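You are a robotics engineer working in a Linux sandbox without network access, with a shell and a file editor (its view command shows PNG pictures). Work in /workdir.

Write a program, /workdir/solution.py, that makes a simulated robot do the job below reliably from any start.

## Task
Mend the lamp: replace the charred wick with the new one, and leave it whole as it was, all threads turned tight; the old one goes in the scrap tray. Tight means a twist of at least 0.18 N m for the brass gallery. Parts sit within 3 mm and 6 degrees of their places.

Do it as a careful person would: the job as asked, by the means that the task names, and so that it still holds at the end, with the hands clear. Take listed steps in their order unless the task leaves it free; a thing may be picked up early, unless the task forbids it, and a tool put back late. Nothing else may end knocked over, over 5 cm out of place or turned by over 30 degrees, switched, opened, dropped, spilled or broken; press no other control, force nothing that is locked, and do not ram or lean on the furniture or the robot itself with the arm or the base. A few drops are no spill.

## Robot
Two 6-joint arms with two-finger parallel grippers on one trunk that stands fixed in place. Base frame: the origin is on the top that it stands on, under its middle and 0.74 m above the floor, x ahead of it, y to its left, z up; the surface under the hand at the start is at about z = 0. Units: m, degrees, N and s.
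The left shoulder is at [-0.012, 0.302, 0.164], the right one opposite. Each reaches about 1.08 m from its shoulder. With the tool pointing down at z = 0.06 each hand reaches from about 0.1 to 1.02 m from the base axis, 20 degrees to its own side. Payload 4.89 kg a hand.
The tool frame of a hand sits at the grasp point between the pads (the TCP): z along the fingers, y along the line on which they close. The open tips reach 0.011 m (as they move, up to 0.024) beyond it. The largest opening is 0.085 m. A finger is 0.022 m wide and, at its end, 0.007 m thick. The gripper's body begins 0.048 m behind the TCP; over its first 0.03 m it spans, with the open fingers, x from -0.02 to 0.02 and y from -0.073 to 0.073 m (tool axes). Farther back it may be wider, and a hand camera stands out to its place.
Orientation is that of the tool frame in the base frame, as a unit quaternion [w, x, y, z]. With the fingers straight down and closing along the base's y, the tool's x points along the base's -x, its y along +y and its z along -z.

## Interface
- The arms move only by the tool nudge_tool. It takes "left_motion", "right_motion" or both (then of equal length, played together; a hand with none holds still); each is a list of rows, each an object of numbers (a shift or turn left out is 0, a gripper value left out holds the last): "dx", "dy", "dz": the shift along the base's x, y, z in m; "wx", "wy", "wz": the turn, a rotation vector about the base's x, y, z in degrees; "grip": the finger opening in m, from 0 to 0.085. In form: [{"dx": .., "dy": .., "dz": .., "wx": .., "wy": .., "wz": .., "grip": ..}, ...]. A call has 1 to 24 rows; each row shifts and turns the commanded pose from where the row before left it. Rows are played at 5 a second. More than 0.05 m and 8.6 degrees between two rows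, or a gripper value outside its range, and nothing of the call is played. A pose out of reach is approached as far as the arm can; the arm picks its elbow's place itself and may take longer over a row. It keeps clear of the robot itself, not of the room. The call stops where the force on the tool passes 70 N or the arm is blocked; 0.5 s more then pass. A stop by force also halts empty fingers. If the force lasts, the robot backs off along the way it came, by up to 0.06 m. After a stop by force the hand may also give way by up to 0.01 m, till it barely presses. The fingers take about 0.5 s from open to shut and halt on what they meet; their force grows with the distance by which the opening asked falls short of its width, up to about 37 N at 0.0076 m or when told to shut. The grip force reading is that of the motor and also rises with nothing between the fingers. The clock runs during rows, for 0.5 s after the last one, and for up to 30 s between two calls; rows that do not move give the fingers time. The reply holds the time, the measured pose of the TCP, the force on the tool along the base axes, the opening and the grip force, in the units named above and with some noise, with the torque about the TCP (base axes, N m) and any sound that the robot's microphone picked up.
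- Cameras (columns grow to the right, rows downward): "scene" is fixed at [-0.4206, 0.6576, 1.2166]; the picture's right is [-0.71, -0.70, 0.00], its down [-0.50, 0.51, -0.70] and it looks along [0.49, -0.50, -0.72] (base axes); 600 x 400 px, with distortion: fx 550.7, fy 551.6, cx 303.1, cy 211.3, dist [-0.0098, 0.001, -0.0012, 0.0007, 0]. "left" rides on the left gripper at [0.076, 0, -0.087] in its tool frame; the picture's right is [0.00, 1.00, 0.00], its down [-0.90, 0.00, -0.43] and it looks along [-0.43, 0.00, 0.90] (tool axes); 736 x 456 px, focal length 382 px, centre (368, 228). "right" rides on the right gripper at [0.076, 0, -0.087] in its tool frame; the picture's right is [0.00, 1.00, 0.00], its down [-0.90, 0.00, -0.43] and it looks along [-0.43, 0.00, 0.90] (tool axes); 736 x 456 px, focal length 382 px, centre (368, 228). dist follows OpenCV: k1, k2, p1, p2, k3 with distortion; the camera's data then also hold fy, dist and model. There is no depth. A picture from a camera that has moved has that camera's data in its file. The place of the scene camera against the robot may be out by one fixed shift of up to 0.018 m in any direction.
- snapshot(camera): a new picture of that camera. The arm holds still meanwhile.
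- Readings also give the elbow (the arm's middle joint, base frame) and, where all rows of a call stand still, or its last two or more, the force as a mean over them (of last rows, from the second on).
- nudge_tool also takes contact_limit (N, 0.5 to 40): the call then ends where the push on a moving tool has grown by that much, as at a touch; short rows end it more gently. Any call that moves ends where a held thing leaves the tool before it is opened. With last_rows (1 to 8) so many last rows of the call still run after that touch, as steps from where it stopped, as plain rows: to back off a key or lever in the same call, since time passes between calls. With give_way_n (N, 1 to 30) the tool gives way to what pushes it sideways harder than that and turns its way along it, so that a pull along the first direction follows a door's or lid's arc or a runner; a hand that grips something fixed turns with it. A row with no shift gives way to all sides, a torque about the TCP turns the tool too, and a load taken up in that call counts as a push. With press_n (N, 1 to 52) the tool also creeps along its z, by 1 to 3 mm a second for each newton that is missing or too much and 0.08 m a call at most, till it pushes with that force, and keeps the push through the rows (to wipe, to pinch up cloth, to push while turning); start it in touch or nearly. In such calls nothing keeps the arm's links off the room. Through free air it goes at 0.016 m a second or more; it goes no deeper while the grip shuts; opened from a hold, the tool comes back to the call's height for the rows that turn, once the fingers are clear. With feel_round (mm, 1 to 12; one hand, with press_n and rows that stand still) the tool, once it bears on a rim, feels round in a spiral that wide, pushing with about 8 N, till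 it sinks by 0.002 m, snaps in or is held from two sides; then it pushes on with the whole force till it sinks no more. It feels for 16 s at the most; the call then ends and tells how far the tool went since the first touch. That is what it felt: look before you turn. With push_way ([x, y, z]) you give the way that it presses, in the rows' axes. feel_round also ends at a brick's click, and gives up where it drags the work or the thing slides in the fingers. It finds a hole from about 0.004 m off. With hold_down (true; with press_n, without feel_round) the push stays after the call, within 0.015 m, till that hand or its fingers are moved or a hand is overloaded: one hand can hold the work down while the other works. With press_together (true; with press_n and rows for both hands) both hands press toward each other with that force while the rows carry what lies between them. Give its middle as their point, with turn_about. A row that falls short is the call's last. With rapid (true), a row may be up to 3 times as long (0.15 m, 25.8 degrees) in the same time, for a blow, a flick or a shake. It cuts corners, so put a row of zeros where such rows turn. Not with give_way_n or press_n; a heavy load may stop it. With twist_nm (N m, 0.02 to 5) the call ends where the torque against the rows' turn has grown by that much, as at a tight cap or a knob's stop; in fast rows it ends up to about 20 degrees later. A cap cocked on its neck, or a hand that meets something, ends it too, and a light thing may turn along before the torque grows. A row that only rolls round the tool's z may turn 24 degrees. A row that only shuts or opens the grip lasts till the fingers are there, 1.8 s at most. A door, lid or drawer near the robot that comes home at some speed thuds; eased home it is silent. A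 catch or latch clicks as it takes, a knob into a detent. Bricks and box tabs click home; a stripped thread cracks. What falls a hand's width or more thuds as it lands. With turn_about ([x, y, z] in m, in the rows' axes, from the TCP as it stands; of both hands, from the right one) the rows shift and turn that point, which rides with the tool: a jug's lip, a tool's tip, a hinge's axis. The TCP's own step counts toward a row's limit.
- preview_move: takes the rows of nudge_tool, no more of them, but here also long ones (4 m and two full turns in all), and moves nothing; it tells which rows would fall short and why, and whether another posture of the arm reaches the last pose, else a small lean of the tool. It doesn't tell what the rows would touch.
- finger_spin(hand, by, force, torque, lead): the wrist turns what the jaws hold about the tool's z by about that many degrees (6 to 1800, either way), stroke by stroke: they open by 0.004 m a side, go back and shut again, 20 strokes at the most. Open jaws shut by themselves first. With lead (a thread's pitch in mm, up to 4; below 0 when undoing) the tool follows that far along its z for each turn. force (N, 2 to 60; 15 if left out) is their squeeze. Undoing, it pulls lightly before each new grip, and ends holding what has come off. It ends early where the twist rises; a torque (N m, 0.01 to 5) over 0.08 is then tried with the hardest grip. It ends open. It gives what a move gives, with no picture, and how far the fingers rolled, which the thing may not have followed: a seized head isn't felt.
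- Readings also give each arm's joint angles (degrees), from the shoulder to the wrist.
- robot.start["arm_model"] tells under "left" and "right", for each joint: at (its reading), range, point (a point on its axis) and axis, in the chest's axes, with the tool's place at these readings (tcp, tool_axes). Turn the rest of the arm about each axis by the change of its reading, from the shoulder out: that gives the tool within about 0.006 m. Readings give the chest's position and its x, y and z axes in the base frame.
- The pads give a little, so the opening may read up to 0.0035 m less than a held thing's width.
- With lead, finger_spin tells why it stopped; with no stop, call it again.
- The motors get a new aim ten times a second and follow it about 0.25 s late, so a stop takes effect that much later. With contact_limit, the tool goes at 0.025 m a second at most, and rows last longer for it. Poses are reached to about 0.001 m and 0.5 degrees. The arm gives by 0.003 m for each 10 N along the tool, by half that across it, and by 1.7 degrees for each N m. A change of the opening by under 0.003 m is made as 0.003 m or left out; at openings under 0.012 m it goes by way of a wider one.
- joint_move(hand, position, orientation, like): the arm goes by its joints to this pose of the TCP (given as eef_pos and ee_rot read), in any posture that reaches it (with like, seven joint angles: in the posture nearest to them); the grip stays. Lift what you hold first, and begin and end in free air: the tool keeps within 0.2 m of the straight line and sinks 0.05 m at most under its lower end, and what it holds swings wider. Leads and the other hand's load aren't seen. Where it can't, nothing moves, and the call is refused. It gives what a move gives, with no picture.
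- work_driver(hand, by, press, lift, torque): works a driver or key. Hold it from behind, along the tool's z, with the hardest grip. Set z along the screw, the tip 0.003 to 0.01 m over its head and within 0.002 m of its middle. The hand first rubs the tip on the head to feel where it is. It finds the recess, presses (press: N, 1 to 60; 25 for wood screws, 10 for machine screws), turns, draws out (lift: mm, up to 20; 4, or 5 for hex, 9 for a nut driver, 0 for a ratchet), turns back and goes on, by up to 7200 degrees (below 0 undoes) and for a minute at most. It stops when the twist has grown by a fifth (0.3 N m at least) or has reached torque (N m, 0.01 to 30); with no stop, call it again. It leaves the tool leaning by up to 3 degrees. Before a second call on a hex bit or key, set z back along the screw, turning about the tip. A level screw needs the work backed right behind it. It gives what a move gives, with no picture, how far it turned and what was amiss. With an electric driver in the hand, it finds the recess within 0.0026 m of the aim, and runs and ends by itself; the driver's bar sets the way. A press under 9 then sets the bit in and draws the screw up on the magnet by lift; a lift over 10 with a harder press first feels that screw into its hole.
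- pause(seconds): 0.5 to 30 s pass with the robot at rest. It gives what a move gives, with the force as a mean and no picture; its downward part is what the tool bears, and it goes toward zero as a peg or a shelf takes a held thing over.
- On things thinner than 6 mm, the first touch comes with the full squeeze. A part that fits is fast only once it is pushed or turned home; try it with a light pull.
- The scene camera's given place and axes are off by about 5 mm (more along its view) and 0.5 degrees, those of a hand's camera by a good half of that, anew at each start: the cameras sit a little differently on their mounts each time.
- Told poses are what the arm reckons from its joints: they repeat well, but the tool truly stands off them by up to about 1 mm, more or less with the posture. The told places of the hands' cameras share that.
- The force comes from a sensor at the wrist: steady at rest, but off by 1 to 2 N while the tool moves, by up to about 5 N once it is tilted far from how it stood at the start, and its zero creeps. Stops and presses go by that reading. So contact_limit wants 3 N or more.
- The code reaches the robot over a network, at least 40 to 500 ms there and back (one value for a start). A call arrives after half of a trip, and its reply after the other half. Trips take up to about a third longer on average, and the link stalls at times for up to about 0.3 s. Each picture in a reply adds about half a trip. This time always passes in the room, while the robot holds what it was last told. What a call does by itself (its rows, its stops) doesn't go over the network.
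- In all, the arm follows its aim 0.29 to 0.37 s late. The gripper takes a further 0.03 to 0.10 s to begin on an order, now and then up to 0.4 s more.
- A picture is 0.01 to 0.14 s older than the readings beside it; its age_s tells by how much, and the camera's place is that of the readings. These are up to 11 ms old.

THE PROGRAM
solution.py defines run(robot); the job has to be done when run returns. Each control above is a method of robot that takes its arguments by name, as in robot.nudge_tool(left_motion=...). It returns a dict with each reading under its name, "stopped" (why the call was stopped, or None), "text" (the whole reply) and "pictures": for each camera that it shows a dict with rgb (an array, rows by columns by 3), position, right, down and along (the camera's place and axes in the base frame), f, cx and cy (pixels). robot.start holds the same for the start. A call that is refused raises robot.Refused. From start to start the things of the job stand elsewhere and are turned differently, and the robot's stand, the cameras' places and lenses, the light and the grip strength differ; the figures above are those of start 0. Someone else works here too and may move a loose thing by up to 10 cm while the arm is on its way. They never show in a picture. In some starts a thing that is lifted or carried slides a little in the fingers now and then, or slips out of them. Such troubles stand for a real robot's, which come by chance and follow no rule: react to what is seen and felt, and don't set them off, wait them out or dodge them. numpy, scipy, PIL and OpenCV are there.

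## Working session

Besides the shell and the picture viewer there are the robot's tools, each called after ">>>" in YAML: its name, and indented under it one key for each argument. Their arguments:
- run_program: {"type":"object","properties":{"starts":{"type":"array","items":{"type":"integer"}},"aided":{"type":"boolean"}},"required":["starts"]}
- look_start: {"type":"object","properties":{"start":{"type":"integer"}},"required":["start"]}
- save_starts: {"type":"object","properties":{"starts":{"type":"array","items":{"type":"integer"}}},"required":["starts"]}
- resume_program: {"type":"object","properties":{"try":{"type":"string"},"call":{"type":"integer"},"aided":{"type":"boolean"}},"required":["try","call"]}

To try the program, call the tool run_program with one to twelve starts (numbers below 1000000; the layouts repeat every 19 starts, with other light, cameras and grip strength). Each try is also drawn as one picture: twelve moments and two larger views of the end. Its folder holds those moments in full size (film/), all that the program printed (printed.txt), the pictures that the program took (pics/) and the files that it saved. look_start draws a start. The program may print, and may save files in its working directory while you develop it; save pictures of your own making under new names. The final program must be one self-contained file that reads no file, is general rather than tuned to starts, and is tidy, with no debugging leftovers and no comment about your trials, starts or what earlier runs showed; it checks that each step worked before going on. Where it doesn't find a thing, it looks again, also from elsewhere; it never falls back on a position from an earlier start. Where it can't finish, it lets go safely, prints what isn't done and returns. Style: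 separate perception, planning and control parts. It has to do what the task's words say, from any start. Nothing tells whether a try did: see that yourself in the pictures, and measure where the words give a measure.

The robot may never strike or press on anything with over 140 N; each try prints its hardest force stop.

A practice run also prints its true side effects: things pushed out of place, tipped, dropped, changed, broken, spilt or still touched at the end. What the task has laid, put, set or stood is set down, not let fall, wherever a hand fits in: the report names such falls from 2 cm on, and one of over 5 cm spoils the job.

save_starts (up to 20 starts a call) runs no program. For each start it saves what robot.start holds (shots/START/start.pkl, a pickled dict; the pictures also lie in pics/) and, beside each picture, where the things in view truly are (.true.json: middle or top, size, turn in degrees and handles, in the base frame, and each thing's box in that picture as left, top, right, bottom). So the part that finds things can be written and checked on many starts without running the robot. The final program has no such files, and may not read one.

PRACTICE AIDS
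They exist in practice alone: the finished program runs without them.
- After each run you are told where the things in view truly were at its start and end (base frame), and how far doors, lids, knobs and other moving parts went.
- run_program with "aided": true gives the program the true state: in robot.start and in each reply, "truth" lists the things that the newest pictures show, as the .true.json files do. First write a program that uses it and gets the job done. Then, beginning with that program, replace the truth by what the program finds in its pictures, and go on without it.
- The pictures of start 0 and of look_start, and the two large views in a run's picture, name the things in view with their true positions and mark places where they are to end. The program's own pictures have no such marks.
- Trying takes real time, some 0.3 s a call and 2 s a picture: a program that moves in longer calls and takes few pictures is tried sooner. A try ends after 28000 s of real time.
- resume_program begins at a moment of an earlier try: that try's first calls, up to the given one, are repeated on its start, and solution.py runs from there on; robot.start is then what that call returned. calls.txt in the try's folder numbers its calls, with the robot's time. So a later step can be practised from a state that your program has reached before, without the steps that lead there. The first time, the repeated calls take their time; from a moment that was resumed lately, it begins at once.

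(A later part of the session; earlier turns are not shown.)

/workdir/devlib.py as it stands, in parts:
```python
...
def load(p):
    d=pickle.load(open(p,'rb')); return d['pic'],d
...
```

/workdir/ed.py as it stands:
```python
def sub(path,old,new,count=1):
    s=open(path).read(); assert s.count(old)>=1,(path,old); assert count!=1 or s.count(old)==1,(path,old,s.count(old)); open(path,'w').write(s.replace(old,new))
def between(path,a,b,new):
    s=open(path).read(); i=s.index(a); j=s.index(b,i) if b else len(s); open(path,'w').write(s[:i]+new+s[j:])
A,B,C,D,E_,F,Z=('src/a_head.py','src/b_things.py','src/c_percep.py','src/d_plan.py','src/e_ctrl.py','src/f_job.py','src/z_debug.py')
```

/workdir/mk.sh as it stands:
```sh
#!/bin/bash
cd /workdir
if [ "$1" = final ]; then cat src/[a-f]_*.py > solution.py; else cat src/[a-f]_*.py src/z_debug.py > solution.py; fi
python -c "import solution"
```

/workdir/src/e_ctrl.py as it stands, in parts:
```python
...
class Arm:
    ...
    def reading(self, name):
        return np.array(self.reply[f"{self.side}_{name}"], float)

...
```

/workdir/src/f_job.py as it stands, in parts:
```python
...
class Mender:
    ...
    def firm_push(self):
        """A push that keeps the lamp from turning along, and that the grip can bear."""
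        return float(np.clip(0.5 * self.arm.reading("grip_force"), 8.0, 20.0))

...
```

```bash
cd /workdir && awk '/>> unscrew/,/>> park gallery/' runs/044_start223/printed.txt | grep -v 'preview every' | cut -c1-230 | head -40; echo; awk '/#208 /,/#240 /' runs/044_start231/printed.txt | grep -v 'preview every' | cut -c1-250
```

```text
>> unscrew 
   #105 t=220 n=12 d=[   0.      0.      0.   -209.99] -> [149.7  99.9 181.7] F [-0.1, -0.3, 0.0] Tz 0.0 op 0.0851 0.1  
   #106 t=221 n=1 d=[0 0 0 0] 0.074-> [149.7  99.9 181.7] F [-0.1, -0.4, 0.1] Tz 0.0 op 0.0744 0.0  
   #107 t=222 n=2 d=[-0.2   0.    0.    0.01] -> [149.7  99.9 181.7] F [0.0, -0.3, -0.1] Tz -0.01 op 0.0744 0.0  
   #108 t=226 n=12 d=[  0.    0.  -59.7   0. ] {'contact_limit': 5.0}-> [149.8 100.2 122.5] F [-0.4, -0.6, 0.4] Tz 0.01 op 0.0744 0.1  
   #109 t=227 n=1 d=[0 0 0 0] 0.044-> [149.5  99.4 122.9] F [-1.6, -2.5, 1.5] Tz 0.02 op 0.0536 20.3  
   #110 t=232 n=17 d=[ 0.  0.  0. 40.] {'press_n': 10.15}-> [149.3 100.  116.9] F [-4.6, -2.3, 8.7] Tz -0.23 op 0.0531 19.9  
TROUBLE the gallery does not come loose
Setback: the gallery does not come loose.
>> back_off
   #111 t=233 n=1 d=[0 0 0 0] 0.0671-> [149.2 100.  116.9] F [-0.2, -0.5, 0.4] Tz 0.0 op 0.0669 0.0  
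   #113 t=237 n=13 d=[ 0.  0. 60.  0.] {'contact_limit': 8.0}-> [150.1  99.9 173.5] F [-0.3, -0.7, 0.0] Tz -0.02 op 0.0669 0.1  
>> take gallery
   #114 t=239 n=1 d=[0 0 0 0] 0.085-> [150.1 100.  173.4] F [-0.2, -0.8, -0.2] Tz -0.02 op 0.0848 0.0  
  chose [149.68 100.22 182.  ] roll 60 lean 0
   #117 t=245 n=24 d=[  0.    0.1   5.1 170. ] -> [149.6 100.  178.3] F [0.0, -0.2, -0.2] Tz -0.01 op 0.0848 0.1  
   #118 t=247 n=3 d=[0. 0. 0. 0.] -> [149.6 100.  178.3] F [0.1, -0.4, -0.4] Tz -0.01 op 0.0848 0.0  
   #119 t=248 n=2 d=[0.1  0.2  3.7  0.12] -> [149.3 100.9 182.6] F [0.1, -1.2, -0.9] Tz -0.01 op 0.0848 0.0  
  lamp True [149.84  99.41   0.  ] [0.88, 0.28, 0.26]
  top gallery (array([ 0.02,  0.18, -0.22]), '0.3')
>> unscrew 
   #121 t=253 n=12 d=[   0.      0.      0.   -209.95] -> [150.2 100.8 182.2] F [0.0, -1.0, -0.4] Tz 0.0 op 0.0848 0.1  
   #122 t=254 n=1 d=[0 0 0 0] 0.074-> [150.2 100.8 182. ] F [0.1, -1.1, -0.5] Tz 0.0 op 0.0739 0.1  
   #123 t=255 n=2 d=[ 0.2  -0.9   0.   -0.08] -> [150.4  99.7 182. ] F [0.4, -0.7, -0.4] Tz 0.0 op 0.0739 0.0  
   #124 t=259 n=13 d=[  0.    0.  -60.2   0. ] {'contact_limit': 5.0}-> [150.7 100.1 122.5] F [0.4, -0.6, 0.7] Tz 0.02 op 0.0739 0.1  
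   #125 t=260 n=1 d=[0 0 0 0] 0.044-> [149.9 100.1 121.9] F [-2.1, -1.8, 1.7] Tz 0.0 op 0.0541 20.8  
   #126 t=265 n=17 d=[ 0.  0.  0. 40.] {'press_n': 10.4}-> [149.1  99.7 120.6] F [-5.2, -4.1, 11.0] Tz -0.05 op 0.0536 21.6  
   #127 t=269 n=18 d=[  0.     0.     0.   259.85] {'press_n': 5.0}-> [150.7  99.5 122. ] F [1.7, -1.1, 5.0] Tz -0.03 op 0.0536 21.0  
   #128 t=271 n=1 d=[0 0 0 0] 0.06760000000000001-> [150.8  99.5 122. ] F [-0.1, -0.7, 0.5] Tz 0.0 op 0.068 0.1  
   #129 t=276 n=17 d=[   0.      0.      0.   -299.93] -> [150.1  99.7 119.9] F [-0.6, -0.3, 0.2] Tz 0.0 op 0.068 0.0  
   #130 t=277 n=2 d=[-0.1  -0.1   3.8   0.01] -> [150.   99.9 124. ] F [-0.1, -0.9, -0.1] Tz -0.02 op 0.068 0.1  
   #131 t=278 n=1 d=[0 0 0 0] 0.044-> [149.9  99.8 124.2] F [-0.8, -0.7, 0.6] Tz 0.0 op 0.0531 20.5  
   #132 t=283 n=20 d=[  0.   0.   0. 300.] {'press_n': 5.0}-> [150.7  99.4 125.9] F [2.7, -0.3, 4.5] Tz -0.05 op 0.0531 20.4  
   #133 t=285 n=1 d=[0 0 0 0] 0.0671-> [150.7  99.4 125.8] F [0.3, -0.3, -0.3] Tz -0.01 op 0.068 0.0  
   #134 t=290 n=17 d=[   0.      0.      0.   -300.01] -> [150.3  99.3 123.5] F [0.5, -0.6, 0.4] Tz 0.0 op 0.068 0.0  
   #135 t=291 n=2 d=[ 0.   -0.1   1.8  -0.01] -> [150.2  99.7 125.8] F [0.1, -0.6, -0.1] Tz 0.0 op 0.068 0.1  
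   #136 t=292 n=1 d=[0 0 0 0] 0.044-> [149.8  99.5 126.1] F [-2.2, -1.2, 0.8] Tz 0.01 op 0.0541 22.1  
   #137 t=298 n=20 d=[  0.     0.     0.   299.89] {'press_n': 5.0}-> [149.8  99.1 127.4] F [-1.3, -1.9, 5.3] Tz -0.05 op 0.0541 22.5  
   #138 t=299 n=1 d=[0 0 0 0] 0.06810000000000001-> [149.8  99.1 127.4] F [0.1, -0.6, 0.0] Tz 0.0 op 0.0685 0.0  
   #139 t=304 n=17 d=[   0.      0.      0.   -299.92] -> [150.1  99.2 125.4] F [-0.7, -0.3, -0.4] Tz 0.0 op 0.0685 0.2  
```

```bash
cd /workdir && grep -n -B8 -A26 'TROUBLE the gallery slipped' runs/044_start231/printed.txt | grep -v 'preview every' | cut -c1-250; echo; for s in $(seq 222 233); do echo -n "$s: "; awk '/>> screw_tight/,/top gallery/' runs/044_start$s/printed.txt | grep ' -4\. *\]\|-4\.\]' | sed 's/.*Tz \([^ ]*\) op \([^ ]*\) \([^ ]*\).*/\1/' | tail -7 | tr '\n' ' '; awk '/>> screw_tight/,/top gallery/' runs/044_start$s/printed.txt | grep ' -4\. *\]\|-4\.\]' | tail -1 | sed 's/.*op /grip /'; done
```

```text
234-   #207 t=392 n=5 d=[ -0.2   0.2 -90.1   0. ] -> [ 399.5 -419.8   96.3] F [0.2, 0.0, 0.3] Tz 0.02 op 0.0745 0.1  
235-  inplace gallery True [ 400.18 -419.66   -0.64] [0. 0. 1.] [0.82, 0.3]
236-   #209 t=393 n=1 d=[0 0 0 0] 0.074-> [ 399.5 -419.8   96.4] F [0.1, -0.2, 0.5] Tz 0.02 op 0.0745 0.1  
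237-   #210 t=395 n=2 d=[0.3 0.  0.  0. ] -> [ 400.6 -419.5   96.3] F [-0.4, 0.0, 0.3] Tz 0.0 op 0.0745 0.1  
238-   #211 t=398 n=13 d=[  0.    0.  -60.1   0. ] {'contact_limit': 5.0}-> [ 400.4 -419.6   36.4] F [0.1, 0.0, 0.3] Tz 0.01 op 0.0745 0.1  
239-   #212 t=400 n=1 d=[0 0 0 0] 0.044-> [ 400.4 -419.6   36.6] F [-0.1, 0.0, 0.6] Tz 0.02 op 0.0535 32.7  
240-   #213 t=402 n=7 d=[ 0.  0. 30.  0.] {'contact_limit': 7.1}-> [ 400.2 -419.6   66.4] F [-0.3, 0.1, -1.3] Tz -0.02 op 0.0535 31.9  
241-   #214 t=404 n=5 d=[-0.1 -0.1 90.   0. ] -> [ 399.7 -419.4  156.5] F [0.1, 0.3, -0.4] Tz 0.0 op 0.0445 0.0 stopped in row 5 (right hand): the held thing left the tool; the commanded pose is now the [('heard', 'thud')]
242:TROUBLE the gallery slipped out of the fingers
243-Setback: the gallery slipped out of the fingers.
244->> back_off
245-   #215 t=405 n=1 d=[0 0 0 0] 0.058499999999999996-> [ 399.7 -419.4  156.4] F [0.4, 0.2, -0.4] Tz 0.0 op 0.0585 0.1  
246->> take gallery
247->> locate gallery
248-   #216 t=406 n=1 d=[0 0 0 0] 0.085-> [ 399.7 -419.4  156.4] F [0.4, 0.3, -0.2] Tz -0.01 op 0.0851 0.0  
249-  found gallery True (array([ 387.79, -453.42,   -0.15]), array([0., 0., 1.]))
251-  chose [ 387.79 -453.42   36.85] roll -0 lean 0
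252-   #219 t=410 n=1 d=[0 0 0 0] 0.074-> [ 399.7 -419.4  156.3] F [0.5, 0.0, -0.1] Tz 0.0 op 0.0745 0.1  
254-   #221 t=412 n=6 d=[-11.9  -34.    30.3    0.02] -> [ 387.8 -453.4  186.8] F [0.6, 0.1, 0.1] Tz 0.0 op 0.0745 0.0  
255-  inplace gallery True [ 387.8  -453.62   -0.27] [0. 0. 1.] [0.81]
256-   #223 t=414 n=5 d=[  0.   -0.2 -90.1   0. ] -> [ 387.8 -453.8   96.7] F [-0.4, 0.3, 0.2] Tz 0.02 op 0.0745 0.0  
257-  inplace gallery True [ 388.1  -453.74   -0.36] [0. 0. 1.] [0.8, 0.3, 0.28]
258-   #225 t=416 n=1 d=[0 0 0 0] 0.074-> [ 387.7 -453.8   96.7] F [-0.3, 0.1, 0.3] Tz 0.02 op 0.0745 0.2  
259-   #226 t=417 n=2 d=[ 0.3 -0.1  0.   0. ] -> [ 387.7 -453.8   96.7] F [-0.3, 0.1, 0.0] Tz 0.02 op 0.0745 0.1  
260-   #227 t=421 n=13 d=[  0.    0.  -60.1   0. ] {'contact_limit': 5.0}-> [ 388.3 -453.4   36.9] F [-0.1, -0.3, 0.6] Tz 0.01 op 0.0745 0.1  
261-   #228 t=422 n=1 d=[0 0 0 0] 0.044-> [ 388.3 -453.4   37.1] F [0.1, 0.2, 0.7] Tz 0.02 op 0.0535 32.3  
262-   #229 t=424 n=7 d=[ 0.  0. 30.  0.] {'contact_limit': 7.1}-> [ 388.  -453.5   66.1] F [0.4, 0.7, -1.3] Tz 0.0 op 0.0535 32.3  
263-   #230 t=426 n=5 d=[ 0.1  0.  90.   0. ] -> [ 387.7 -453.3  156.7] F [-0.4, 0.2, -0.6] Tz -0.01 op 0.0535 32.1  
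264->> fit gallery
266-  chose [149.72  99.55 194.46] roll 60 lean 0
268-   #233 t=432 n=24 d=[-79.7  441.9   45.9  117.38] -> [308.2 -11.4 202. ] F [0.9, 0.4, -0.8] Tz 0.02 op 0.0535 32.3  

222: 0.06 0.08 0.13 0.17 0.22 0.26 0.31 grip 0.054 29.5  
223: 0.03 0.05 0.08 0.13 0.18 0.22 0.28 grip 0.0531 18.8  
224: 0.04 0.04 0.1 0.15 0.2 0.23 0.29 grip 0.0535 33.2  
225: 0.06 0.06 0.11 0.14 0.21 0.24 0.31 grip 0.0536 32.5  
226: 0.04 0.08 0.14 0.18 0.23 0.27 0.32 grip 0.0536 34.1  
227: 0.07 0.07 0.11 0.15 0.21 0.26 0.31 grip 0.0537 36.9  
228: 0.05 0.06 0.09 0.14 0.2 0.25 0.28 grip 0.0541 28.7  
229: 0.05 0.07 0.12 0.13 0.2 0.25 0.29 grip 0.0536 29.3  
230: 0.06 0.07 0.12 0.19 0.22 0.27 0.33 grip 0.0536 34.4  
231: 0.09 0.14 0.17 0.23 0.25 0.23 0.26 grip 0.054 33.8  
232: 0.07 0.11 0.17 0.21 0.26 0.25 0.33 grip 0.0536 19.0  
233: 0.06 0.05 0.09 0.13 0.18 0.22 0.29 grip 0.0536 20.5  
```

```bash
cd /workdir && awk '/>> screw_tight/,/top gallery/' runs/044_start231/printed.txt | grep -v 'preview every' | cut -c1-170 | tail -34; awk '/>> screw_tight/,/top gallery/' runs/044_start232/printed.txt | grep -v 'preview every' | cut -c1-170 | tail -16
```

```text
   #253 t=484 n=1 d=[0 0 0 0] 0.0675-> [149.1  99.6 122.9] F [0.3, 0.2, 0.6] Tz 0.02 op 0.068 0.0  
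   #254 t=488 n=17 d=[  0.     0.     0.   300.07] -> [149.9 100.2 120.5] F [0.4, 0.2, 0.4] Tz 0.02 op 0.068 0.0  
   #255 t=490 n=2 d=[ 0.1  -0.1   2.5  -0.01] -> [149.8  99.3 123.1] F [0.2, 0.4, 0.2] Tz 0.0 op 0.068 0.0  
   #256 t=491 n=1 d=[0 0 0 0] 0.044-> [149.6  99.3 123.3] F [-0.5, -0.3, 1.0] Tz -0.01 op 0.054 35.2  
   #257 t=494 n=11 d=[   0.      0.      0.   -110.03] {'press_n': 8.0, 'twist_nm': 0.15}-> [149.5  98.4 122.7] F [-4.1, -6.1, 9.5] Tz 0.06 op 0.054 35.3  
   #258 t=496 n=1 d=[0 0 0 0] 0.068-> [149.5  98.2 122.7] F [-0.3, 0.5, 0.7] Tz 0.02 op 0.0683 0.0  
   #259 t=498 n=7 d=[  0.     0.     0.   110.08] -> [150.2  99.3 119.3] F [0.1, 0.3, 0.0] Tz 0.02 op 0.0683 0.1  
   #260 t=500 n=2 d=[-0.1   0.1   3.1  -0.01] -> [150.2  99.3 122.5] F [-0.1, 0.3, 0.2] Tz 0.0 op 0.0683 0.0  
   #261 t=501 n=1 d=[0 0 0 0] 0.044-> [149.8  99.2 123.6] F [0.0, -0.6, 0.0] Tz 0.01 op 0.054 33.9  
   #262 t=503 n=4 d=[ 0.  0.  0. -4.] {'press_n': 16.95}-> [150.2  99.2 121.8] F [-1.5, -4.0, 15.9] Tz 0.05 op 0.054 34.0  
   #263 t=504 n=4 d=[ 0.  0.  0. -4.] {'press_n': 17.0}-> [150.3  99.1 121.8] F [-1.1, -3.4, 15.3] Tz 0.06 op 0.0535 33.7  
   #264 t=506 n=4 d=[ 0.  0.  0. -4.] {'press_n': 16.85}-> [150.4  99.  121.6] F [-0.5, -3.6, 15.8] Tz 0.06 op 0.0535 33.8  
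   #265 t=508 n=4 d=[ 0.  0.  0. -4.] {'press_n': 16.9}-> [150.4  99.  121.6] F [-1.5, -4.9, 18.5] Tz 0.05 op 0.0535 34.3  
   #266 t=510 n=4 d=[ 0.  0.  0. -4.] {'press_n': 17.15}-> [150.5  98.9 121.5] F [-1.0, -7.8, 18.4] Tz 0.05 op 0.0535 33.8  
   #267 t=511 n=4 d=[ 0.  0.  0. -4.] {'press_n': 16.9}-> [150.5  98.9 121.4] F [-1.4, -8.0, 18.6] Tz 0.04 op 0.0535 33.9  
   #268 t=513 n=4 d=[ 0.  0.  0. -4.] {'press_n': 16.95}-> [150.5  98.8 121.3] F [2.6, -7.4, 15.6] Tz 0.05 op 0.0535 33.7  
   #269 t=515 n=4 d=[ 0.  0.  0. -4.] {'press_n': 16.85}-> [150.5  98.8 120.9] F [2.1, -6.3, 16.2] Tz 0.07 op 0.0535 34.0  
   #270 t=516 n=4 d=[ 0.  0.  0. -4.] {'press_n': 17.0}-> [150.5  98.7 120.9] F [-0.5, -7.4, 15.9] Tz 0.05 op 0.0535 34.1  
   #271 t=518 n=4 d=[ 0.  0.  0. -4.] {'press_n': 17.05}-> [150.5  98.6 120.8] F [-0.3, -7.6, 16.5] Tz 0.06 op 0.0535 34.0  
   #272 t=520 n=4 d=[ 0.  0.  0. -4.] {'press_n': 17.0}-> [150.5  98.6 120.8] F [-0.7, -7.4, 16.2] Tz 0.09 op 0.0535 33.5  
   #273 t=522 n=4 d=[ 0.  0.  0. -4.] {'press_n': 16.75}-> [150.5  98.5 120.7] F [-0.2, -7.4, 16.2] Tz 0.14 op 0.0535 34.1  
   #274 t=523 n=4 d=[ 0.  0.  0. -4.] {'press_n': 17.05}-> [150.4  98.4 120.7] F [-0.2, -7.8, 16.0] Tz 0.17 op 0.0535 33.9  
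   #275 t=525 n=4 d=[ 0.  0.  0. -4.] {'press_n': 16.95}-> [150.4  98.3 120.6] F [-0.7, -7.4, 16.5] Tz 0.23 op 0.0535 33.6  
   #276 t=527 n=4 d=[ 0.  0.  0. -4.] {'press_n': 16.8}-> [150.3  98.3 120.5] F [-0.4, -7.3, 15.9] Tz 0.25 op 0.0535 34.2  
   #277 t=528 n=4 d=[ 0.  0.  0. -4.] {'press_n': 17.1}-> [150.1  98.3 119.5] F [-0.7, -7.0, 15.2] Tz 0.23 op 0.054 34.2  
   #278 t=530 n=4 d=[ 0.  0.  0. -4.] {'press_n': 17.1}-> [149.7  98.1 117.9] F [-0.9, -5.3, 13.1] Tz 0.26 op 0.054 33.8  
   #279 t=532 n=1 d=[0 0 0 0] 0.068-> [149.7  98.1 117.9] F [0.1, 0.5, 0.4] Tz 0.0 op 0.0683 0.1  
   #280 t=534 n=7 d=[ 0.  0. 60.  0.] -> [149.7  99.1 173.3] F [0.5, 0.8, 0.7] Tz -0.01 op 0.068 0.0  
   #281 t=535 n=1 d=[0 0 0 0] 0.085-> [149.8  99.1 173.4] F [0.5, 0.8, 0.1] Tz -0.01 op 0.0851 0.1  
  chose [149.68  99.47 182.  ] roll 60 lean 0
   #284 t=538 n=8 d=[ -0.1    0.     4.1  -21.96] -> [149.7  99.1 176.8] F [0.3, 0.6, 0.2] Tz 0.01 op 0.0851 0.0  
   #285 t=540 n=2 d=[ 0.    0.4   5.2  -0.35] -> [149.6  99.8 181.9] F [0.3, 0.0, 0.0] Tz 0.0 op 0.0851 0.0  
  lamp True [148.75  98.65   0.  ] [0.9, 0.28, 0.25]
  top gallery (array([-0.12,  0.22, -0.16]), '0.3')
   #250 t=509 n=4 d=[ 0.  0.  0. -4.] {'press_n': 9.55}-> [ 149.8 -101.2  121.2] F [-2.6, -6.5, 9.9] Tz 0.04 op 0.0536 19.0  
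   #251 t=511 n=4 d=[ 0.  0.  0. -4.] {'press_n': 9.5}-> [ 149.9 -101.2  120.9] F [-3.1, -6.5, 9.8] Tz 0.07 op 0.0536 18.6  
   #252 t=512 n=4 d=[ 0.  0.  0. -4.] {'press_n': 9.3}-> [ 149.9 -101.3  120.8] F [-1.3, -5.6, 6.9] Tz 0.11 op 0.0536 19.0  
   #253 t=514 n=4 d=[ 0.  0.  0. -4.] {'press_n': 9.5}-> [ 149.8 -101.2  120.8] F [-1.9, -5.7, 7.4] Tz 0.17 op 0.0536 18.9  
   #254 t=516 n=4 d=[ 0.  0.  0. -4.] {'press_n': 9.45}-> [ 149.8 -101.2  120.6] F [-2.2, -6.3, 9.1] Tz 0.21 op 0.0536 18.8  
   #255 t=518 n=4 d=[ 0.  0.  0. -4.] {'press_n': 9.4}-> [ 149.7 -101.2  120.4] F [-2.2, -5.7, 8.9] Tz 0.26 op 0.0536 19.0  
   #256 t=519 n=4 d=[ 0.  0.  0. -4.] {'press_n': 9.5}-> [ 149.4 -101.1  120.1] F [-2.6, -5.5, 8.8] Tz 0.25 op 0.0536 18.5  
   #257 t=521 n=4 d=[ 0.  0.  0. -4.] {'press_n': 9.25}-> [ 149.4 -101.1  120. ] F [-1.2, -2.6, 8.5] Tz 0.33 op 0.0536 19.0  
   #258 t=523 n=1 d=[0 0 0 0] 0.06760000000000001-> [ 149.3 -101.1  119.9] F [-0.2, -0.3, 0.0] Tz 0.01 op 0.068 0.0  
   #259 t=525 n=7 d=[ 0.  0. 60.  0.] -> [ 149.1 -100.8  177.3] F [-0.5, 0.2, -0.6] Tz 0.0 op 0.068 0.0  
   #260 t=526 n=1 d=[0 0 0 0] 0.085-> [ 149.1 -100.8  177.2] F [-0.2, 0.1, -0.5] Tz 0.0 op 0.0852 0.1  
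  chose [ 149.38 -100.57  182.  ] roll 60 lean 0
   #263 t=529 n=8 d=[  0.     0.1    2.   -21.96] -> [ 149.1 -101.   179.1] F [0.1, -0.2, -0.2] Tz 0.0 op 0.0852 0.0  
   #264 t=531 n=2 d=[0.3  0.4  2.9  0.05] -> [ 149.9 -100.   182. ] F [-0.2, -0.1, -0.6] Tz 0.01 op 0.0852 0.1  
  lamp True [ 149.19 -100.59    0.  ] [0.89, 0.3, 0.28]
  top gallery (array([-0.02,  0.1 , -0.24]), '0.1')
```

```bash
cd /workdir && grep -n 'press_n' src_bak_019/*.py src_bak_024/*.py ex*.py | grep -v z_debug | cut -c1-200; grep -l 'press_n' runs/*/printed.txt | wc -l; python - <<'EOF'
import pickle,glob,numpy as np
# tightening: press, torque, and whether the font turned (aided runs)
for f in sorted(glob.glob('runs/0[0-2]*/log.pkl')):
    try: s,log=pickle.load(open(f,'rb'))
    except Exception as e: continue
    rows=[];y0=None
    for n,kw,r in log:
        y=[t['yaw'] for t in r.get('truth') or [] if 'font' in t['name'] and 'yaw' in t]
        if y:
            if y0 is not None and abs(y[0]-y0)>=2 and rows: print(f[5:18],'font',y0,'->',y[0],'after',max(rows,key=lambda x:abs(x[1])))
            y0=y[0]; rows=[]
        if n=='nudge_tool' and 'press_n' in kw: rows.append((kw['press_n'],r['right_ft_torque'][2],r['right_grip_force']))
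EOF
```

```text
src_bak_019/e_ctrl.py:92:        met = self.play([self.STILL] * (3 if "press_n" in options else 0) + rows, **options)
src_bak_019/f_job.py:214:                self.undone += arm.twist(50, 3.0, press_n=22.0)[0]
src_bak_019/f_job.py:215:            self.undone += arm.twist(150 - arm.linkage.roll(arm.tool), 18.0, press_n=5.0)[0]
src_bak_019/f_job.py:338:            far, met = arm.twist(-min(300, self.undone - 80), 14.5, press_n=8.0, twist_nm=0.15)
src_bak_019/f_job.py:343:        far, met = arm.twist(-self.undone - 40, 3.0, press_n=22.0, twist_nm=self.TIGHT)
src_bak_024/e_ctrl.py:65:            astray = "press_n" not in options and np.linalg.norm(self.aim.position - self.tool.position) > 0.012
src_bak_024/e_ctrl.py:109:        met = self.play([self.STILL] * (3 if "press_n" in options else 0) + rows, **options)
src_bak_024/f_job.py:410:        undone += arm.twist(40, 3.0, press_n=self.firm_push())[0]
src_bak_024/f_job.py:414:            undone += arm.twist(high - arm.roll, 18.0, press_n=5.0)[0]
src_bak_024/f_job.py:427:            far, met = arm.twist(-min(high - low, undone - 70), 14.5, press_n=8.0, twist_nm=0.15)
src_bak_024/f_job.py:435:            arm.twist(-4, 4.0, press_n=self.firm_push())
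ex7.py:30:        x.nudge(h,[{'wz':-8}]*12+[{}]*3,press_n=5); tg(x.last)
ex8.py:9:        x.nudge(h,[{'wz':-20}]*15+[{}]*3,press_n=12,twist_nm=0.15); tg(x.last)
ex8.py:13:    x.nudge(h,[{'wz':-20}]*6+[{}]*3,press_n=20,twist_nm=0.15); tg(x.last)
ex8.py:15:        x.nudge(h,[{'wz':-4}]*2+[{}]*3,press_n=20); tg(x.last)
96
019_start64/l font -90.0 -> -88.0 after (22.0, -0.09, 33.0)
021_start73/l font -89.0 -> -87.0 after (9.9, -0.05, 20.4)
```

```bash
cd /workdir && python - <<'EOF'
import pickle,glob,numpy as np
# per run: grip force, press and twists of the tightening steps, the hand's sinking, and the break-loose
for f in sorted(glob.glob('runs/0[2-4]*/log.pkl')):
    try: s,log=pickle.load(open(f,'rb'))
    except Exception as e: continue
    st=[(kw['press_n'],r['right_ft_torque'][2],r['right_grip_force'],r['right_eef_pos'][2]) for n,kw,r in log if n=='nudge_tool' and 'press_n' in kw and abs(sum(x.get('wz',0) for x in kw['right_motion'])+4)<0.1]
    bl=[(kw['press_n'],r['right_ft_torque'][2],1000*(r['right_eef_pos'][2]-p[2].get('right_eef_pos',[0,0,0])[2])) for p,(n,kw,r) in zip(log,log[1:]) if n=='nudge_tool' and 'press_n' in kw and abs(sum(x.get('wz',0) for x in kw['right_motion'])-40)<0.1]
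    if len(st)>6:
        st=np.array(st); sink=1000*(st[-6,3]-st[-1,3])
        if sink>1.5 or st[-1,1]<0.28 or (bl and bl[0][2]<-2.5): print(f[5:18],'grip %.0f press %.0f'%(st[-1,2],st[-1,0]),st[-6:,1],'sink %.1f'%sink,'| loose',np.round(bl,2).tolist())
        else: print('.',end='')
EOF
```

```text
.021_start57/l grip 23 press 12 [0.08 0.13 0.19 0.23 0.27 0.31] sink 1.3 | loose [[12.35, -0.06, -3.7]]
....023_start80/l grip 38 press 19 [0.07 0.11 0.16 0.21 0.26 0.3 ] sink 0.4 | loose [[19.65, -0.05, -4.2]]
.....027_start97/l grip 29 press 15 [0.13 0.17 0.21 0.27 0.16 0.36] sink 3.8 | loose [[14.9, -0.03, 0.2]]
027_start98/l grip 20 press 10 [0.07 0.13 0.17 0.22 0.26 0.28] sink 1.7 | loose [[9.9, -0.05, 0.2]]
027_start99/l grip 22 press 11 [0.09 0.13 0.17 0.23 0.25 0.29] sink 0.8 | loose [[11.55, -0.03, -2.8]]
.028_start201/ grip 21 press 11 [0.18 0.23 0.2  0.12 0.27 0.34] sink 1.6 | loose [[11.45, -0.04, -1.1]]
028_start202/ grip 27 press 13 [0.1  0.18 0.19 0.22 0.27 0.31] sink 1.7 | loose [[13.25, -0.04, -1.0]]
...........031_start213/ grip 38 press 19 [0.06 0.12 0.17 0.22 0.26 0.32] sink 0.2 | loose [[19.0, -0.03, -3.4]]
.031_start215/ grip 22 press 11 [0.06 0.1  0.13 0.2  0.23 0.28] sink 0.0 | loose [[10.9, -0.18, -6.3]]
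..031_start221/ grip 37 press 18 [0.05 0.11 0.17 0.21 0.26 0.3 ] sink 0.5 | loose [[18.35, -0.06, -2.9]]
...032_start213/ grip 38 press 19 [0.08 0.1  0.12 0.18 0.22 0.29] sink 0.2 | loose [[19.05, -0.06, -3.4]]
.....034_start215/ grip 21 press 11 [0.21 0.17 0.27 0.23 0.12 0.34] sink 1.7 | loose [[10.75, -0.04, 0.1]]
...044_start223/ grip 19 press 10 [0.05 0.08 0.13 0.18 0.22 0.28] sink 0.8 | loose [[10.15, -0.23, -6.0], [10.4, -0.05, -1.3]]
.......044_start231/ grip 34 press 17 [0.14 0.17 0.23 0.25 0.23 0.26] sink 2.8 | loose [[16.65, -0.05, -0.1]]
044_start232/ grip 19 press 9 [0.11 0.17 0.21 0.26 0.25 0.33] sink 0.8 | loose [[9.85, -0.08, -3.4]]
.
```

```bash
cd /workdir && python - <<'EOF'
from ed import *
sub(F,'np.clip(0.5 * self.arm.reading("grip_force"), 8.0, 20.0)','np.clip(0.3 * self.arm.reading("grip_force"), 7.0, 11.0)')
EOF
./mk.sh; cat > tw.py <<'EOF'
import pickle,glob,sys,numpy as np
for f in sorted(glob.glob('runs/'+sys.argv[1]+'*/log.pkl')):
    s,log=pickle.load(open(f,'rb'))
    st=[(kw['press_n'],r['right_ft_torque'][2],r['right_grip_force'],r['right_eef_pos'][2]) for n,kw,r in log if n=='nudge_tool' and 'press_n' in kw and abs(sum(x.get('wz',0) for x in kw['right_motion'])+4)<0.1]
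    bl=[(kw['press_n'],r['right_ft_torque'][2],1000*(r['right_eef_pos'][2]-p[2].get('right_eef_pos',[0,0,0])[2])) for p,(n,kw,r) in zip(log,log[1:]) if n=='nudge_tool' and 'press_n' in kw and abs(sum(x.get('wz',0) for x in kw['right_motion'])-40)<0.1]
    y=[t['yaw'] for n,kw,r in log for t in r.get('truth') or [] if 'font' in t['name'] and 'yaw' in t]
    if len(st)>6:
        st=np.array(st); sink=1000*(st[-6,3]-st[-1,3])
        print(f[5:18],'grip %.0f press %.0f'%(st[-1,2],st[-1,0]),st[-7:,1],'sink %.1f'%sink,'| loose',np.round(bl,2).tolist(),'font yaw',y and (min(y),max(y)))
    else: print(f[5:18],'NO TIGHTENING')
EOF
```

```text
(no output)
```

>>> run_program:
  starts: [223,231,215,201,97,213]
  aided: true

```text
start 223: the program ran to its end; ended at 767 s after 410 calls; force stops 0; side effects: none; picture: runs/045_start223/film.png
truly, at the start (base frame, m): new wick middle [0.001, 0.195, 0.018], turned -7.0 degrees; glass chimney middle [0.15, 0.1, 0.178], turned -90.0 degrees; green shade middle [0.15, 0.1, 0.159], turned -90.0 degrees; scrap tray top [0.084, -0.196, 0.004], turned -121.0 degrees; leaflet middle [0.448, 0.265, 0.133], turned -104.0 degrees
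truly, at the end (base frame, m): glass chimney middle [0.149, 0.1, 0.178], turned -85.0 degrees; green shade middle [0.149, 0.1, 0.159], turned -95.0 degrees; charred wick middle [0.1, -0.169, 0.022], turned -171.0 degrees; scrap tray top [0.084, -0.196, 0.004], turned -121.0 degrees
                                                                                                                                                                                                                                                                                                                                                                                                                                                                                                                                                                                                                                                                                                                                                                                                                                                                                                                                                                                                                                                                                                                                                                                                                                                                                                                                                                                                                                                                                                                                                                                                                                                                                                                                                                                                                                                                                                                                                                                                                                                                                                                                                                                                 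                                                                                                                                                                                                                                                                                                                  
EVENTS 2 TROUBLES ['#44 the shade slipped out of the fingers', 'stuck thimble']

start 231: the program ran to its end; ended at 2948 s after 1816 calls; force stops 0; side effects: none; picture: runs/045_start231/film.png
truly, at the start (base frame, m): new wick middle [0.203, 0.273, 0.018], turned 72.0 degrees; glass chimney middle [0.15, 0.1, 0.178], turned -90.0 degrees; green shade middle [0.15, 0.1, 0.159], turned -90.0 degrees; brass gallery middle [0.15, 0.1, 0.107], turned -90.0 degrees; scrap tray top [0.09, -0.191, 0.004], turned -80.0 degrees; leaflet middle [0.411, 0.447, 0.133], turned -93.0 degrees
truly, at the end (base frame, m): new wick middle [0.203, 0.273, 0.018], turned 72.0 degrees; glass chimney middle [0.15, 0.1, 0.178], turned -90.0 degrees; green shade middle [0.155, 0.104, 0.164], turned -92.0 degrees; scrap tray top [0.09, -0.191, 0.004], turned -80.0 degrees
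                                                                                                                                                                                                                                                                                                                                                                                                                                                                                                                                                                                                                                                                                                                                                                                                                                                                                                                                                                                                                                                                                                                                                                                                                                                                                                                                                                                                                                                                                                                                                                                                                                                                                                                                                                                        
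EVENTS 0 TROUBLES ['#44 the shade slipped out of the fingers', '#159 the hand cannot get there', '#159 the lamp is not to be found', '#272 the shade is not to be found', '#336 the hand cannot get there', '#377 the lamp is not to be found', '#444 the hand cannot get there', '#485 the shade is not to be found', "#693 the lamp's place is not certain", '#807 the shade is not to be found', '#903 the hand cannot get there', '#903 the lamp is not to be found', '#1015 the shade is not to be found', '#1217 the lamp is not to be found', '#1284 the hand cannot get there', '#1324 the shade is not to be found', "#1536 the lamp's place is not certain", '#1651 the shade is not to be found', "#1812 the lamp's place is not certain", '#1812 there were too many setbacks with the shade']

start 215: the program ran to its end; ended at 589 s after 362 calls; force stops 0; side effects: none; picture: runs/045_start215/film.png
truly, at the start (base frame, m): new wick middle [0.153, 0.235, 0.018], turned 46.0 degrees; glass chimney middle [0.15, 0.1, 0.178], turned -90.0 degrees; green shade middle [0.15, 0.1, 0.159], turned -90.0 degrees; brass gallery middle [0.15, 0.1, 0.107], turned -90.0 degrees; leaflet middle [0.439, 0.424, 0.133], turned -93.0 degrees; oil lamp font middle [0.15, 0.1, 0.065], turned -90.0 degrees
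truly, at the end (base frame, m): new wick middle [0.148, 0.1, 0.103], turned -115.0 degrees; glass chimney middle [0.149, 0.099, 0.178], turned -90.0 degrees; green shade middle [0.148, 0.1, 0.159], turned -90.0 degrees; brass gallery middle [0.148, 0.099, 0.107], turned -55.0 degrees; charred wick middle [0.133, -0.188, 0.022], turned -80.0 degrees; scrap tray top [0.144, -0.212, 0.004], turned -62.0 degrees
                                                                                                                                                                                                                                                                                                                                                                                                                                                                                                                                                                                                                                                                                                                                                                                                                                                                                                                                                                                                                                                                                                                                                                                                                                                                                                                                                                                                                                                                                                                                                                                                                                                                                                                                                                                                                                                                                                                                                                                                                                                                 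                                                                                                                                                                                                                                                                                                                                                                                                                                                                                                             
EVENTS 0 TROUBLES []

start 201: the program ran to its end; ended at 594 s after 367 calls; force stops 0; side effects: none; picture: runs/045_start201/film.png
truly, at the start (base frame, m): new wick middle [0.243, 0.173, 0.018], turned 95.0 degrees; glass chimney middle [0.15, 0.0, 0.178], turned -90.0 degrees; green shade middle [0.15, 0.0, 0.159], turned -90.0 degrees; scrap tray top [0.087, -0.211, 0.004], turned -125.0 degrees; leaflet middle [0.457, 0.213, 0.133], turned -102.0 degrees
truly, at the end (base frame, m): new wick middle [0.151, 0.0, 0.103], turned -163.0 degrees; glass chimney middle [0.151, 0.0, 0.178], turned -90.0 degrees; green shade middle [0.151, 0.0, 0.159], turned -90.0 degrees; charred wick middle [0.084, -0.219, 0.022], turned -74.0 degrees; scrap tray top [0.087, -0.211, 0.004], turned -125.0 degrees
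                                                                                                                                                                                                                                                                                                                                                                                                                                                                                                                                                                                                                                                                                                                                                                                                                                                                                                                                                                                                                                                                                                                                                                                                                                                                                                                                                                                                                                                                                                                                                                                                                                                                                                                                                                                                                                                                                                                                                                                                                                                                                                                                                                                                                                                                                                                                                                                                                                                                                                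                                                                              
EVENTS 2 TROUBLES []

start 97: the program ran to its end; ended at 610 s after 377 calls; force stops 0; side effects: none; picture: runs/045_start97/film.png
truly, at the start (base frame, m): new wick middle [0.224, 0.214, 0.018], turned 58.0 degrees; perforated thimble middle [0.15, 0.1, 0.133], turned -90.0 degrees; glass chimney middle [0.15, 0.1, 0.178], turned -90.0 degrees; green shade middle [0.15, 0.1, 0.159], turned -90.0 degrees; brass gallery middle [0.15, 0.1, 0.107], turned -90.0 degrees; scrap tray top [0.278, -0.103, 0.004], turned -94.0 degrees; leaflet middle [0.406, 0.441, 0.133], turned -89.0 degrees; scrap tray middle [0.278, -0.103, 0.013], turned -94.0 degrees
truly, at the end (base frame, m): new wick middle [0.149, 0.099, 0.103], turned -27.0 degrees; perforated thimble middle [0.149, 0.098, 0.133], turned -89.0 degrees; glass chimney middle [0.149, 0.099, 0.178], turned -83.0 degrees; green shade middle [0.149, 0.099, 0.159], turned -91.0 degrees; brass gallery middle [0.149, 0.098, 0.107], turned -56.0 degrees; charred wick middle [0.275, -0.105, 0.022], turned 145.0 degrees; scrap tray top [0.278, -0.103, 0.004], turned -94.0 degrees; scrap tray middle [0.278, -0.103, 0.013], turned -94.0 degrees
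                                                                                                                                                                                                                                                                                                                                                                                                                                                                                                                                                                                                                                                                                                                                                                                                                                                                                                                                                                                                                                                                                                                                                                                                                                                                                                                                                                                                                                                                                                                                                                                                                                                                                                                                                                                                                                                                                                                                                                                                                                                                                                                                                                                                                                                                                                                                                                                                                                                                                                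               
EVENTS 1 TROUBLES ['stuck new wick', '#308 the chimney slipped out of the fingers']

start 213: the program ran to its end; ended at 622 s after 366 calls; force stops 0; side effects: none; picture: runs/045_start213/film.png
truly, at the start (base frame, m): new wick middle [0.171, 0.035, 0.018], turned 132.0 degrees; glass chimney middle [0.15, -0.1, 0.178], turned -90.0 degrees; green shade middle [0.15, -0.1, 0.159], turned -90.0 degrees; scrap tray top [0.255, -0.281, 0.004], turned -89.0 degrees; leaflet middle [0.469, 0.125, 0.133], turned -98.0 degrees
truly, at the end (base frame, m): new wick middle [0.148, -0.099, 0.103], turned -30.0 degrees; glass chimney middle [0.147, -0.1, 0.178], turned -89.0 degrees; green shade middle [0.148, -0.1, 0.159], turned -90.0 degrees; charred wick middle [0.254, -0.256, 0.022], turned -109.0 degrees; scrap tray top [0.255, -0.281, 0.004], turned -89.0 degrees; scrap tray middle [0.255, -0.281, 0.013], turned -89.0 degrees; oil lamp font middle [0.147, -0.1, 0.065], turned -93.0 degrees
                                                                                                                                                                                                                                                                                                                                                                                                                                                                                                                                                                                                                                                                                                                                                                                                                                                                                                                                                                                                                                                                                                                                                                                                                                                                                                                                                                                    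                                                                                                                                                                                                                                                                                                                                                                                                                                                                                                                                                                                                                                                                                                                                                                                                                                                                                                                                                                                                                                                                                                                                                                                          
EVENTS 1 TROUBLES []
```

```bash
cd /workdir && python tw.py 045; for r in 045_start231 045_start223; do grep -n -B10 -A22 'TROUBLE the shade slipped' runs/$r/printed.txt | grep -v 'preview every' | cut -c1-230; echo; done; grep '^EVENT' runs/045_start223/printed.txt runs/045_start97/printed.txt | cut -c1-250; cat show.sh
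```

```text
045_start201/ grip 23 press 7 [0.13 0.17 0.19 0.26 0.23 0.27 0.32] sink 1.0 | loose [[7.08, -0.03, 0.1]] font yaw (-90.0, -88.0)
045_start213/ grip 39 press 11 [0.07 0.11 0.18 0.22 0.27 0.22 0.26] sink 0.0 | loose [[11.0, -0.01, -0.6]] font yaw (-93.0, -90.0)
045_start215/ grip 22 press 7 [0.02 0.08 0.15 0.16 0.16 0.22 0.3 ] sink 0.3 | loose [[7.0, -0.03, 0.2]] font yaw (-92.0, -90.0)
045_start223/ grip 19 press 7 [0.2  0.26 0.24 0.16 0.18 0.17 0.33] sink 2.2 | loose [[7.0, -0.05, 0.1]] font yaw (-93.0, -90.0)
045_start231/ NO TIGHTENING
045_start97/l grip 30 press 9 [0.05 0.1  0.13 0.18 0.24 0.27 0.31] sink 0.1 | loose [[9.09, -0.05, 0.1]] font yaw (-90.0, -90.0)
28-   #37 t=82 n=24 d=[  2.4   -2.5    0.   170.76] -> [149.2 100.5 289.9] F [-0.1, 0.3, -0.4] Tz -0.01 op 0.0851 0.0  
29-   #38 t=84 n=8 d=[ 0.6  -0.5  -4.9  38.81] -> [150.  100.  284.7] F [0.1, 0.5, 0.0] Tz 0.01 op 0.0851 0.0  
30-  lamp True [149.99 100.1    0.  ] [0.71, 0.24, 0.21]
31-  top shade (array([0.19, 0.04, 0.07]), '0.1')
32-   #40 t=86 n=1 d=[0 0 0 0] 0.076-> [150.  100.  284.7] F [0.1, 0.3, 0.6] Tz 0.01 op 0.0759 0.1  
33-   #41 t=88 n=2 d=[ 0.  0.  0. -0.] -> [150.  100.  284.7] F [0.0, 0.0, 0.4] Tz 0.01 op 0.0759 0.2  
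34-   #42 t=92 n=16 d=[  0.   0. -77.   0.] {'contact_limit': 5.0}-> [150.  100.4 208.5] F [-0.5, 0.0, 0.4] Tz 0.02 op 0.0759 0.0  
35-   #43 t=93 n=1 d=[0 0 0 0] 0.046-> [149.9 100.4 208.8] F [-0.2, 0.2, 0.6] Tz 0.0 op 0.0557 34.4  
36-   #44 t=99 n=24 d=[  0.    0.  119.1   0. ] {'contact_limit': 6.3}-> [150.  100.2 326.7] F [-0.7, 0.5, 0.0] Tz -0.02 op 0.0459 0.0 stopped in row 24 (right hand): the held thing left the tool; the commanded pose is now th 
37:TROUBLE the shade slipped out of the fingers
38-Setback: the shade slipped out of the fingers.
39->> back_off
40-   #45 t=100 n=1 d=[0 0 0 0] 0.0599-> [149.9 100.1 327. ] F [-0.9, -0.1, -0.1] Tz -0.02 op 0.0599 0.1  
41->> take shade
42->> locate shade
43-   #46 t=101 n=1 d=[0 0 0 0] 0.085-> [149.9 100.1 326.9] F [-0.6, 0.3, -0.1] Tz -0.01 op 0.0851 0.1  
44-  top shade None
45-  found shade False False
46->> search  find  
48-  chose [149.9 100.1 260. ] roll 115 lean 0
50-   #50 t=106 n=13 d=[ -0.1   -0.1  -66.7   54.77] -> [150.1 100.  259.7] F [0.4, -0.1, 0.4] Tz 0.01 op 0.0851 0.1  
51-  top shade None
52-  found shade False False
54-  chose [149.9 100.1 320. ] roll -125 lean 0
56-   #54 t=114 n=24 d=[   0.      0.     60.1  -167.98] -> [149.6  99.9 319.7] F [0.0, 0.0, -0.1] Tz 0.0 op 0.0851 0.1  
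57-   #55 t=117 n=12 d=[  0.     0.     0.   -71.99] -> [149.5  99.9 320.2] F [-0.2, 0.1, 0.4] Tz -0.01 op 0.0851 0.1  
58-  top shade None
59-  found shade False False

28-   #37 t=86 n=24 d=[  0.4   1.4   0.  171.1] -> [149.6  99.8 289.6] F [-0.4, -0.3, 0.1] Tz -0.01 op 0.0851 0.1  
29-   #38 t=89 n=8 d=[ 0.1   0.4  -5.   38.89] -> [149.9 100.4 284.6] F [-0.1, -0.4, 0.3] Tz 0.0 op 0.0851 0.1  
30-  lamp True [149.8  100.12   0.  ] [0.69, 0.26, 0.25]
31-  top shade (array([0.25, 0.08, 0.03]), '0.2')
32-   #40 t=92 n=1 d=[0 0 0 0] 0.076-> [149.9 100.4 284.6] F [-0.1, -0.5, 0.2] Tz 0.0 op 0.076 0.1  
33-   #41 t=93 n=2 d=[ 0.  -0.1  0.  -0. ] -> [149.9 100.4 284.6] F [-0.1, -0.4, 0.1] Tz 0.0 op 0.076 0.0  
34-   #42 t=97 n=16 d=[  0.    0.  -76.9   0. ] {'contact_limit': 5.0}-> [149.8 100.1 208.3] F [0.3, -0.5, -0.1] Tz 0.0 op 0.076 0.0  
35-   #43 t=99 n=1 d=[0 0 0 0] 0.046-> [149.8 100.  208.5] F [0.2, -0.3, -0.3] Tz 0.01 op 0.0557 21.0  
36-   #44 t=102 n=24 d=[  0.    0.  119.1   0. ] {'contact_limit': 6.3}-> [149.5 100.  269.8] F [-0.5, -0.4, 0.1] Tz -0.01 op 0.0461 0.1 stopped in row 13 (right hand): the held thing left the tool; the commanded pose is now th 
37:TROUBLE the shade slipped out of the fingers
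38-Setback: the shade slipped out of the fingers.
39->> back_off
40-   #45 t=103 n=1 d=[0 0 0 0] 0.0601-> [149.4  99.9 269.8] F [-0.6, -0.5, -0.1] Tz -0.01 op 0.06 0.0  
42-   #47 t=107 n=13 d=[-0.2 -0.1 60.   0. ] {'contact_limit': 8.0}-> [149.4  99.6 330. ] F [0.1, -0.8, -0.1] Tz -0.01 op 0.06 0.0  
43->> take shade
44->> locate shade
45-   #48 t=108 n=1 d=[0 0 0 0] 0.085-> [149.4  99.6 329.8] F [0.2, -0.8, -0.3] Tz -0.02 op 0.0851 0.1  
46-  top shade (array([-0.28,  0.05,  0.21]), '0.9')
47-   #50 t=110 n=1 d=[0 0 0 0] 0.085-> [149.4  99.6 329.9] F [0.3, -1.0, -0.1] Tz -0.01 op 0.0851 0.0  
49-  chose [149.8  100.12 285.  ] roll 60 lean 0
51-   #53 t=113 n=3 d=[  0.5    0.2  -44.8    0.11] -> [149.3  99.8 284.6] F [0.1, -0.1, 0.0] Tz 0.01 op 0.0851 0.0  
52-  lamp True [148.49 100.41   0.  ] [0.46, 0.32, 0.26]
53-  top shade (array([ 0.13,  0.08, -0.06]), '0.1')
54-   #55 t=115 n=1 d=[0 0 0 0] 0.076-> [149.4  99.8 284.7] F [0.0, -0.1, 0.1] Tz 0.01 op 0.076 0.0  
55-   #56 t=117 n=2 d=[-1.2  0.4  0.  -0. ] -> [148.3 100.9 284.6] F [-0.2, -0.2, 0.0] Tz 0.01 op 0.076 0.1  
56-   #57 t=121 n=16 d=[  0.    0.  -76.9   0. ] {'contact_limit': 5.0}-> [148.4 100.7 208.4] F [-0.1, 0.0, 0.1] Tz 0.01 op 0.076 0.1  
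57-   #58 t=122 n=1 d=[0 0 0 0] 0.046-> [148.3 100.7 208.7] F [-0.3, 0.1, -0.4] Tz 0.02 op 0.0552 19.8  
58-   #59 t=128 n=24 d=[  0.    0.  119.1   0. ] {'contact_limit': 6.3}-> [148.8 100.4 327. ] F [0.3, -0.8, -3.0] Tz -0.01 op 0.0552 19.9  
59-   #60 t=130 n=3 d=[ 0.   0.  14.9  0. ] {'contact_limit': 6.3}-> [149.  100.4 342.1] F [-0.1, -0.5, -3.0] Tz -0.01 op 0.0552 20.0  

runs/045_start223/printed.txt:EVENT #297 t=585 SLIDE brass gallery [-0.85  0.06 15.2 ] -> [-0.48 -0.04 12.7 ] tilt 0 at [0.15 0.1  0.12]
runs/045_start223/printed.txt:EVENT #391 t=734 SLIDE green shade [ 0.16 -0.49 49.3 ] -> [ 1.09 -0.14 56.7 ] tilt 0 at [0.15 0.1  0.37]
runs/045_start223/printed.txt:EVENTS 2 TROUBLES ['#44 the shade slipped out of the fingers', 'stuck thimble']
runs/045_start97/printed.txt:EVENT #308 t=517 SLIDE glass chimney [-0.86 -0.35 47.7 ] -> [  0.43  -0.74 143.3 ] tilt 0 at [0.39 0.07 0.21]
runs/045_start97/printed.txt:EVENTS 1 TROUBLES ['stuck new wick', '#308 the chimney slipped out of the fingers']
show () 
{ 
    sed -n "/>> DROP $2/,\$p" runs/$1/printed.txt | grep -v '^   #' | grep -v '^ *$' | grep -v '^EVENTS\|^Setback\|^>> \(back_off\|search\|take\)' | cut -c1-170 | uniq -c | sed 's/^ *1 //' | head -$3
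}
```

```bash
cd /workdir && ls runs/045_start231/pics | head -24; python - <<'EOF'
import pickle,glob,cv2,numpy as np
s,log=pickle.load(open('runs/045_start231/log.pkl','rb'))
for k in (38,45,46,50,55,60):
    print(k+1,log[k][0],[(t['name'],t['centre'],t['tilt'],t.get('foot_top_z')) for t in log[k][2].get('truth') or [] if 'shade' in t['name'] or 'chim' in t['name']])
fs=sorted(glob.glob('runs/045_start231/pics/*right.png')); print(fs[10:20])
ims=[cv2.imread(f) for f in fs[11:17]]
cv2.imwrite('viz/a.png',np.vstack([np.hstack(ims[:2]),np.hstack(ims[2:4]),np.hstack(ims[4:6])]))
EOF
```

```text
000_left.json
000_left.png
000_right.json
000_right.png
000_scene.json
000_scene.png
002_right.json
002_right.png
005_left.json
005_left.png
009_left.json
009_left.png
012_left.json
012_left.png
015_right.json
015_right.png
017_right.json
017_right.png
025_right.json
025_right.png
028_right.json
028_right.png
030_right.json
030_right.png
39 snapshot [('glass chimney', [0.15, 0.1, 0.178], 0, [0.11, 0.245]), ('green shade', [0.15, 0.1, 0.159], 0, [0.115, 0.203])]
46 nudge_tool [('glass chimney', [0.15, 0.1, 0.178], 0, [0.11, 0.245]), ('green shade', [0.155, 0.104, 0.164], 8, [0.105, 0.222])]
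47 snapshot [('glass chimney', [0.15, 0.1, 0.178], 0, [0.11, 0.245]), ('green shade', [0.155, 0.104, 0.164], 8, [0.105, 0.222])]
51 snapshot [('glass chimney', [0.15, 0.1, 0.178], 0, [0.11, 0.245]), ('green shade', [0.155, 0.104, 0.164], 8, [0.105, 0.222])]
56 snapshot [('glass chimney', [0.15, 0.1, 0.178], 0, [0.11, 0.245]), ('green shade', [0.155, 0.104, 0.164], 8, [0.105, 0.222])]
61 nudge_tool [('glass chimney', [0.15, 0.1, 0.178], 0, [0.11, 0.245]), ('green shade', [0.155, 0.104, 0.164], 8, [0.105, 0.222])]
['runs/045_start231/pics/040_right.png', 'runs/045_start231/pics/043_right.png', 'runs/045_start231/pics/051_right.png', 'runs/045_start231/pics/062_right.png', 'runs/045_start231/pics/067_right.png', 'runs/045_start231/pics/073_right.png', 'runs/045_start231/pics/078_right.png', 'runs/045_start231/pics/083_right.png', 'runs/045_start231/pics/088_right.png', 'runs/045_start231/pics/093_right.png']
```

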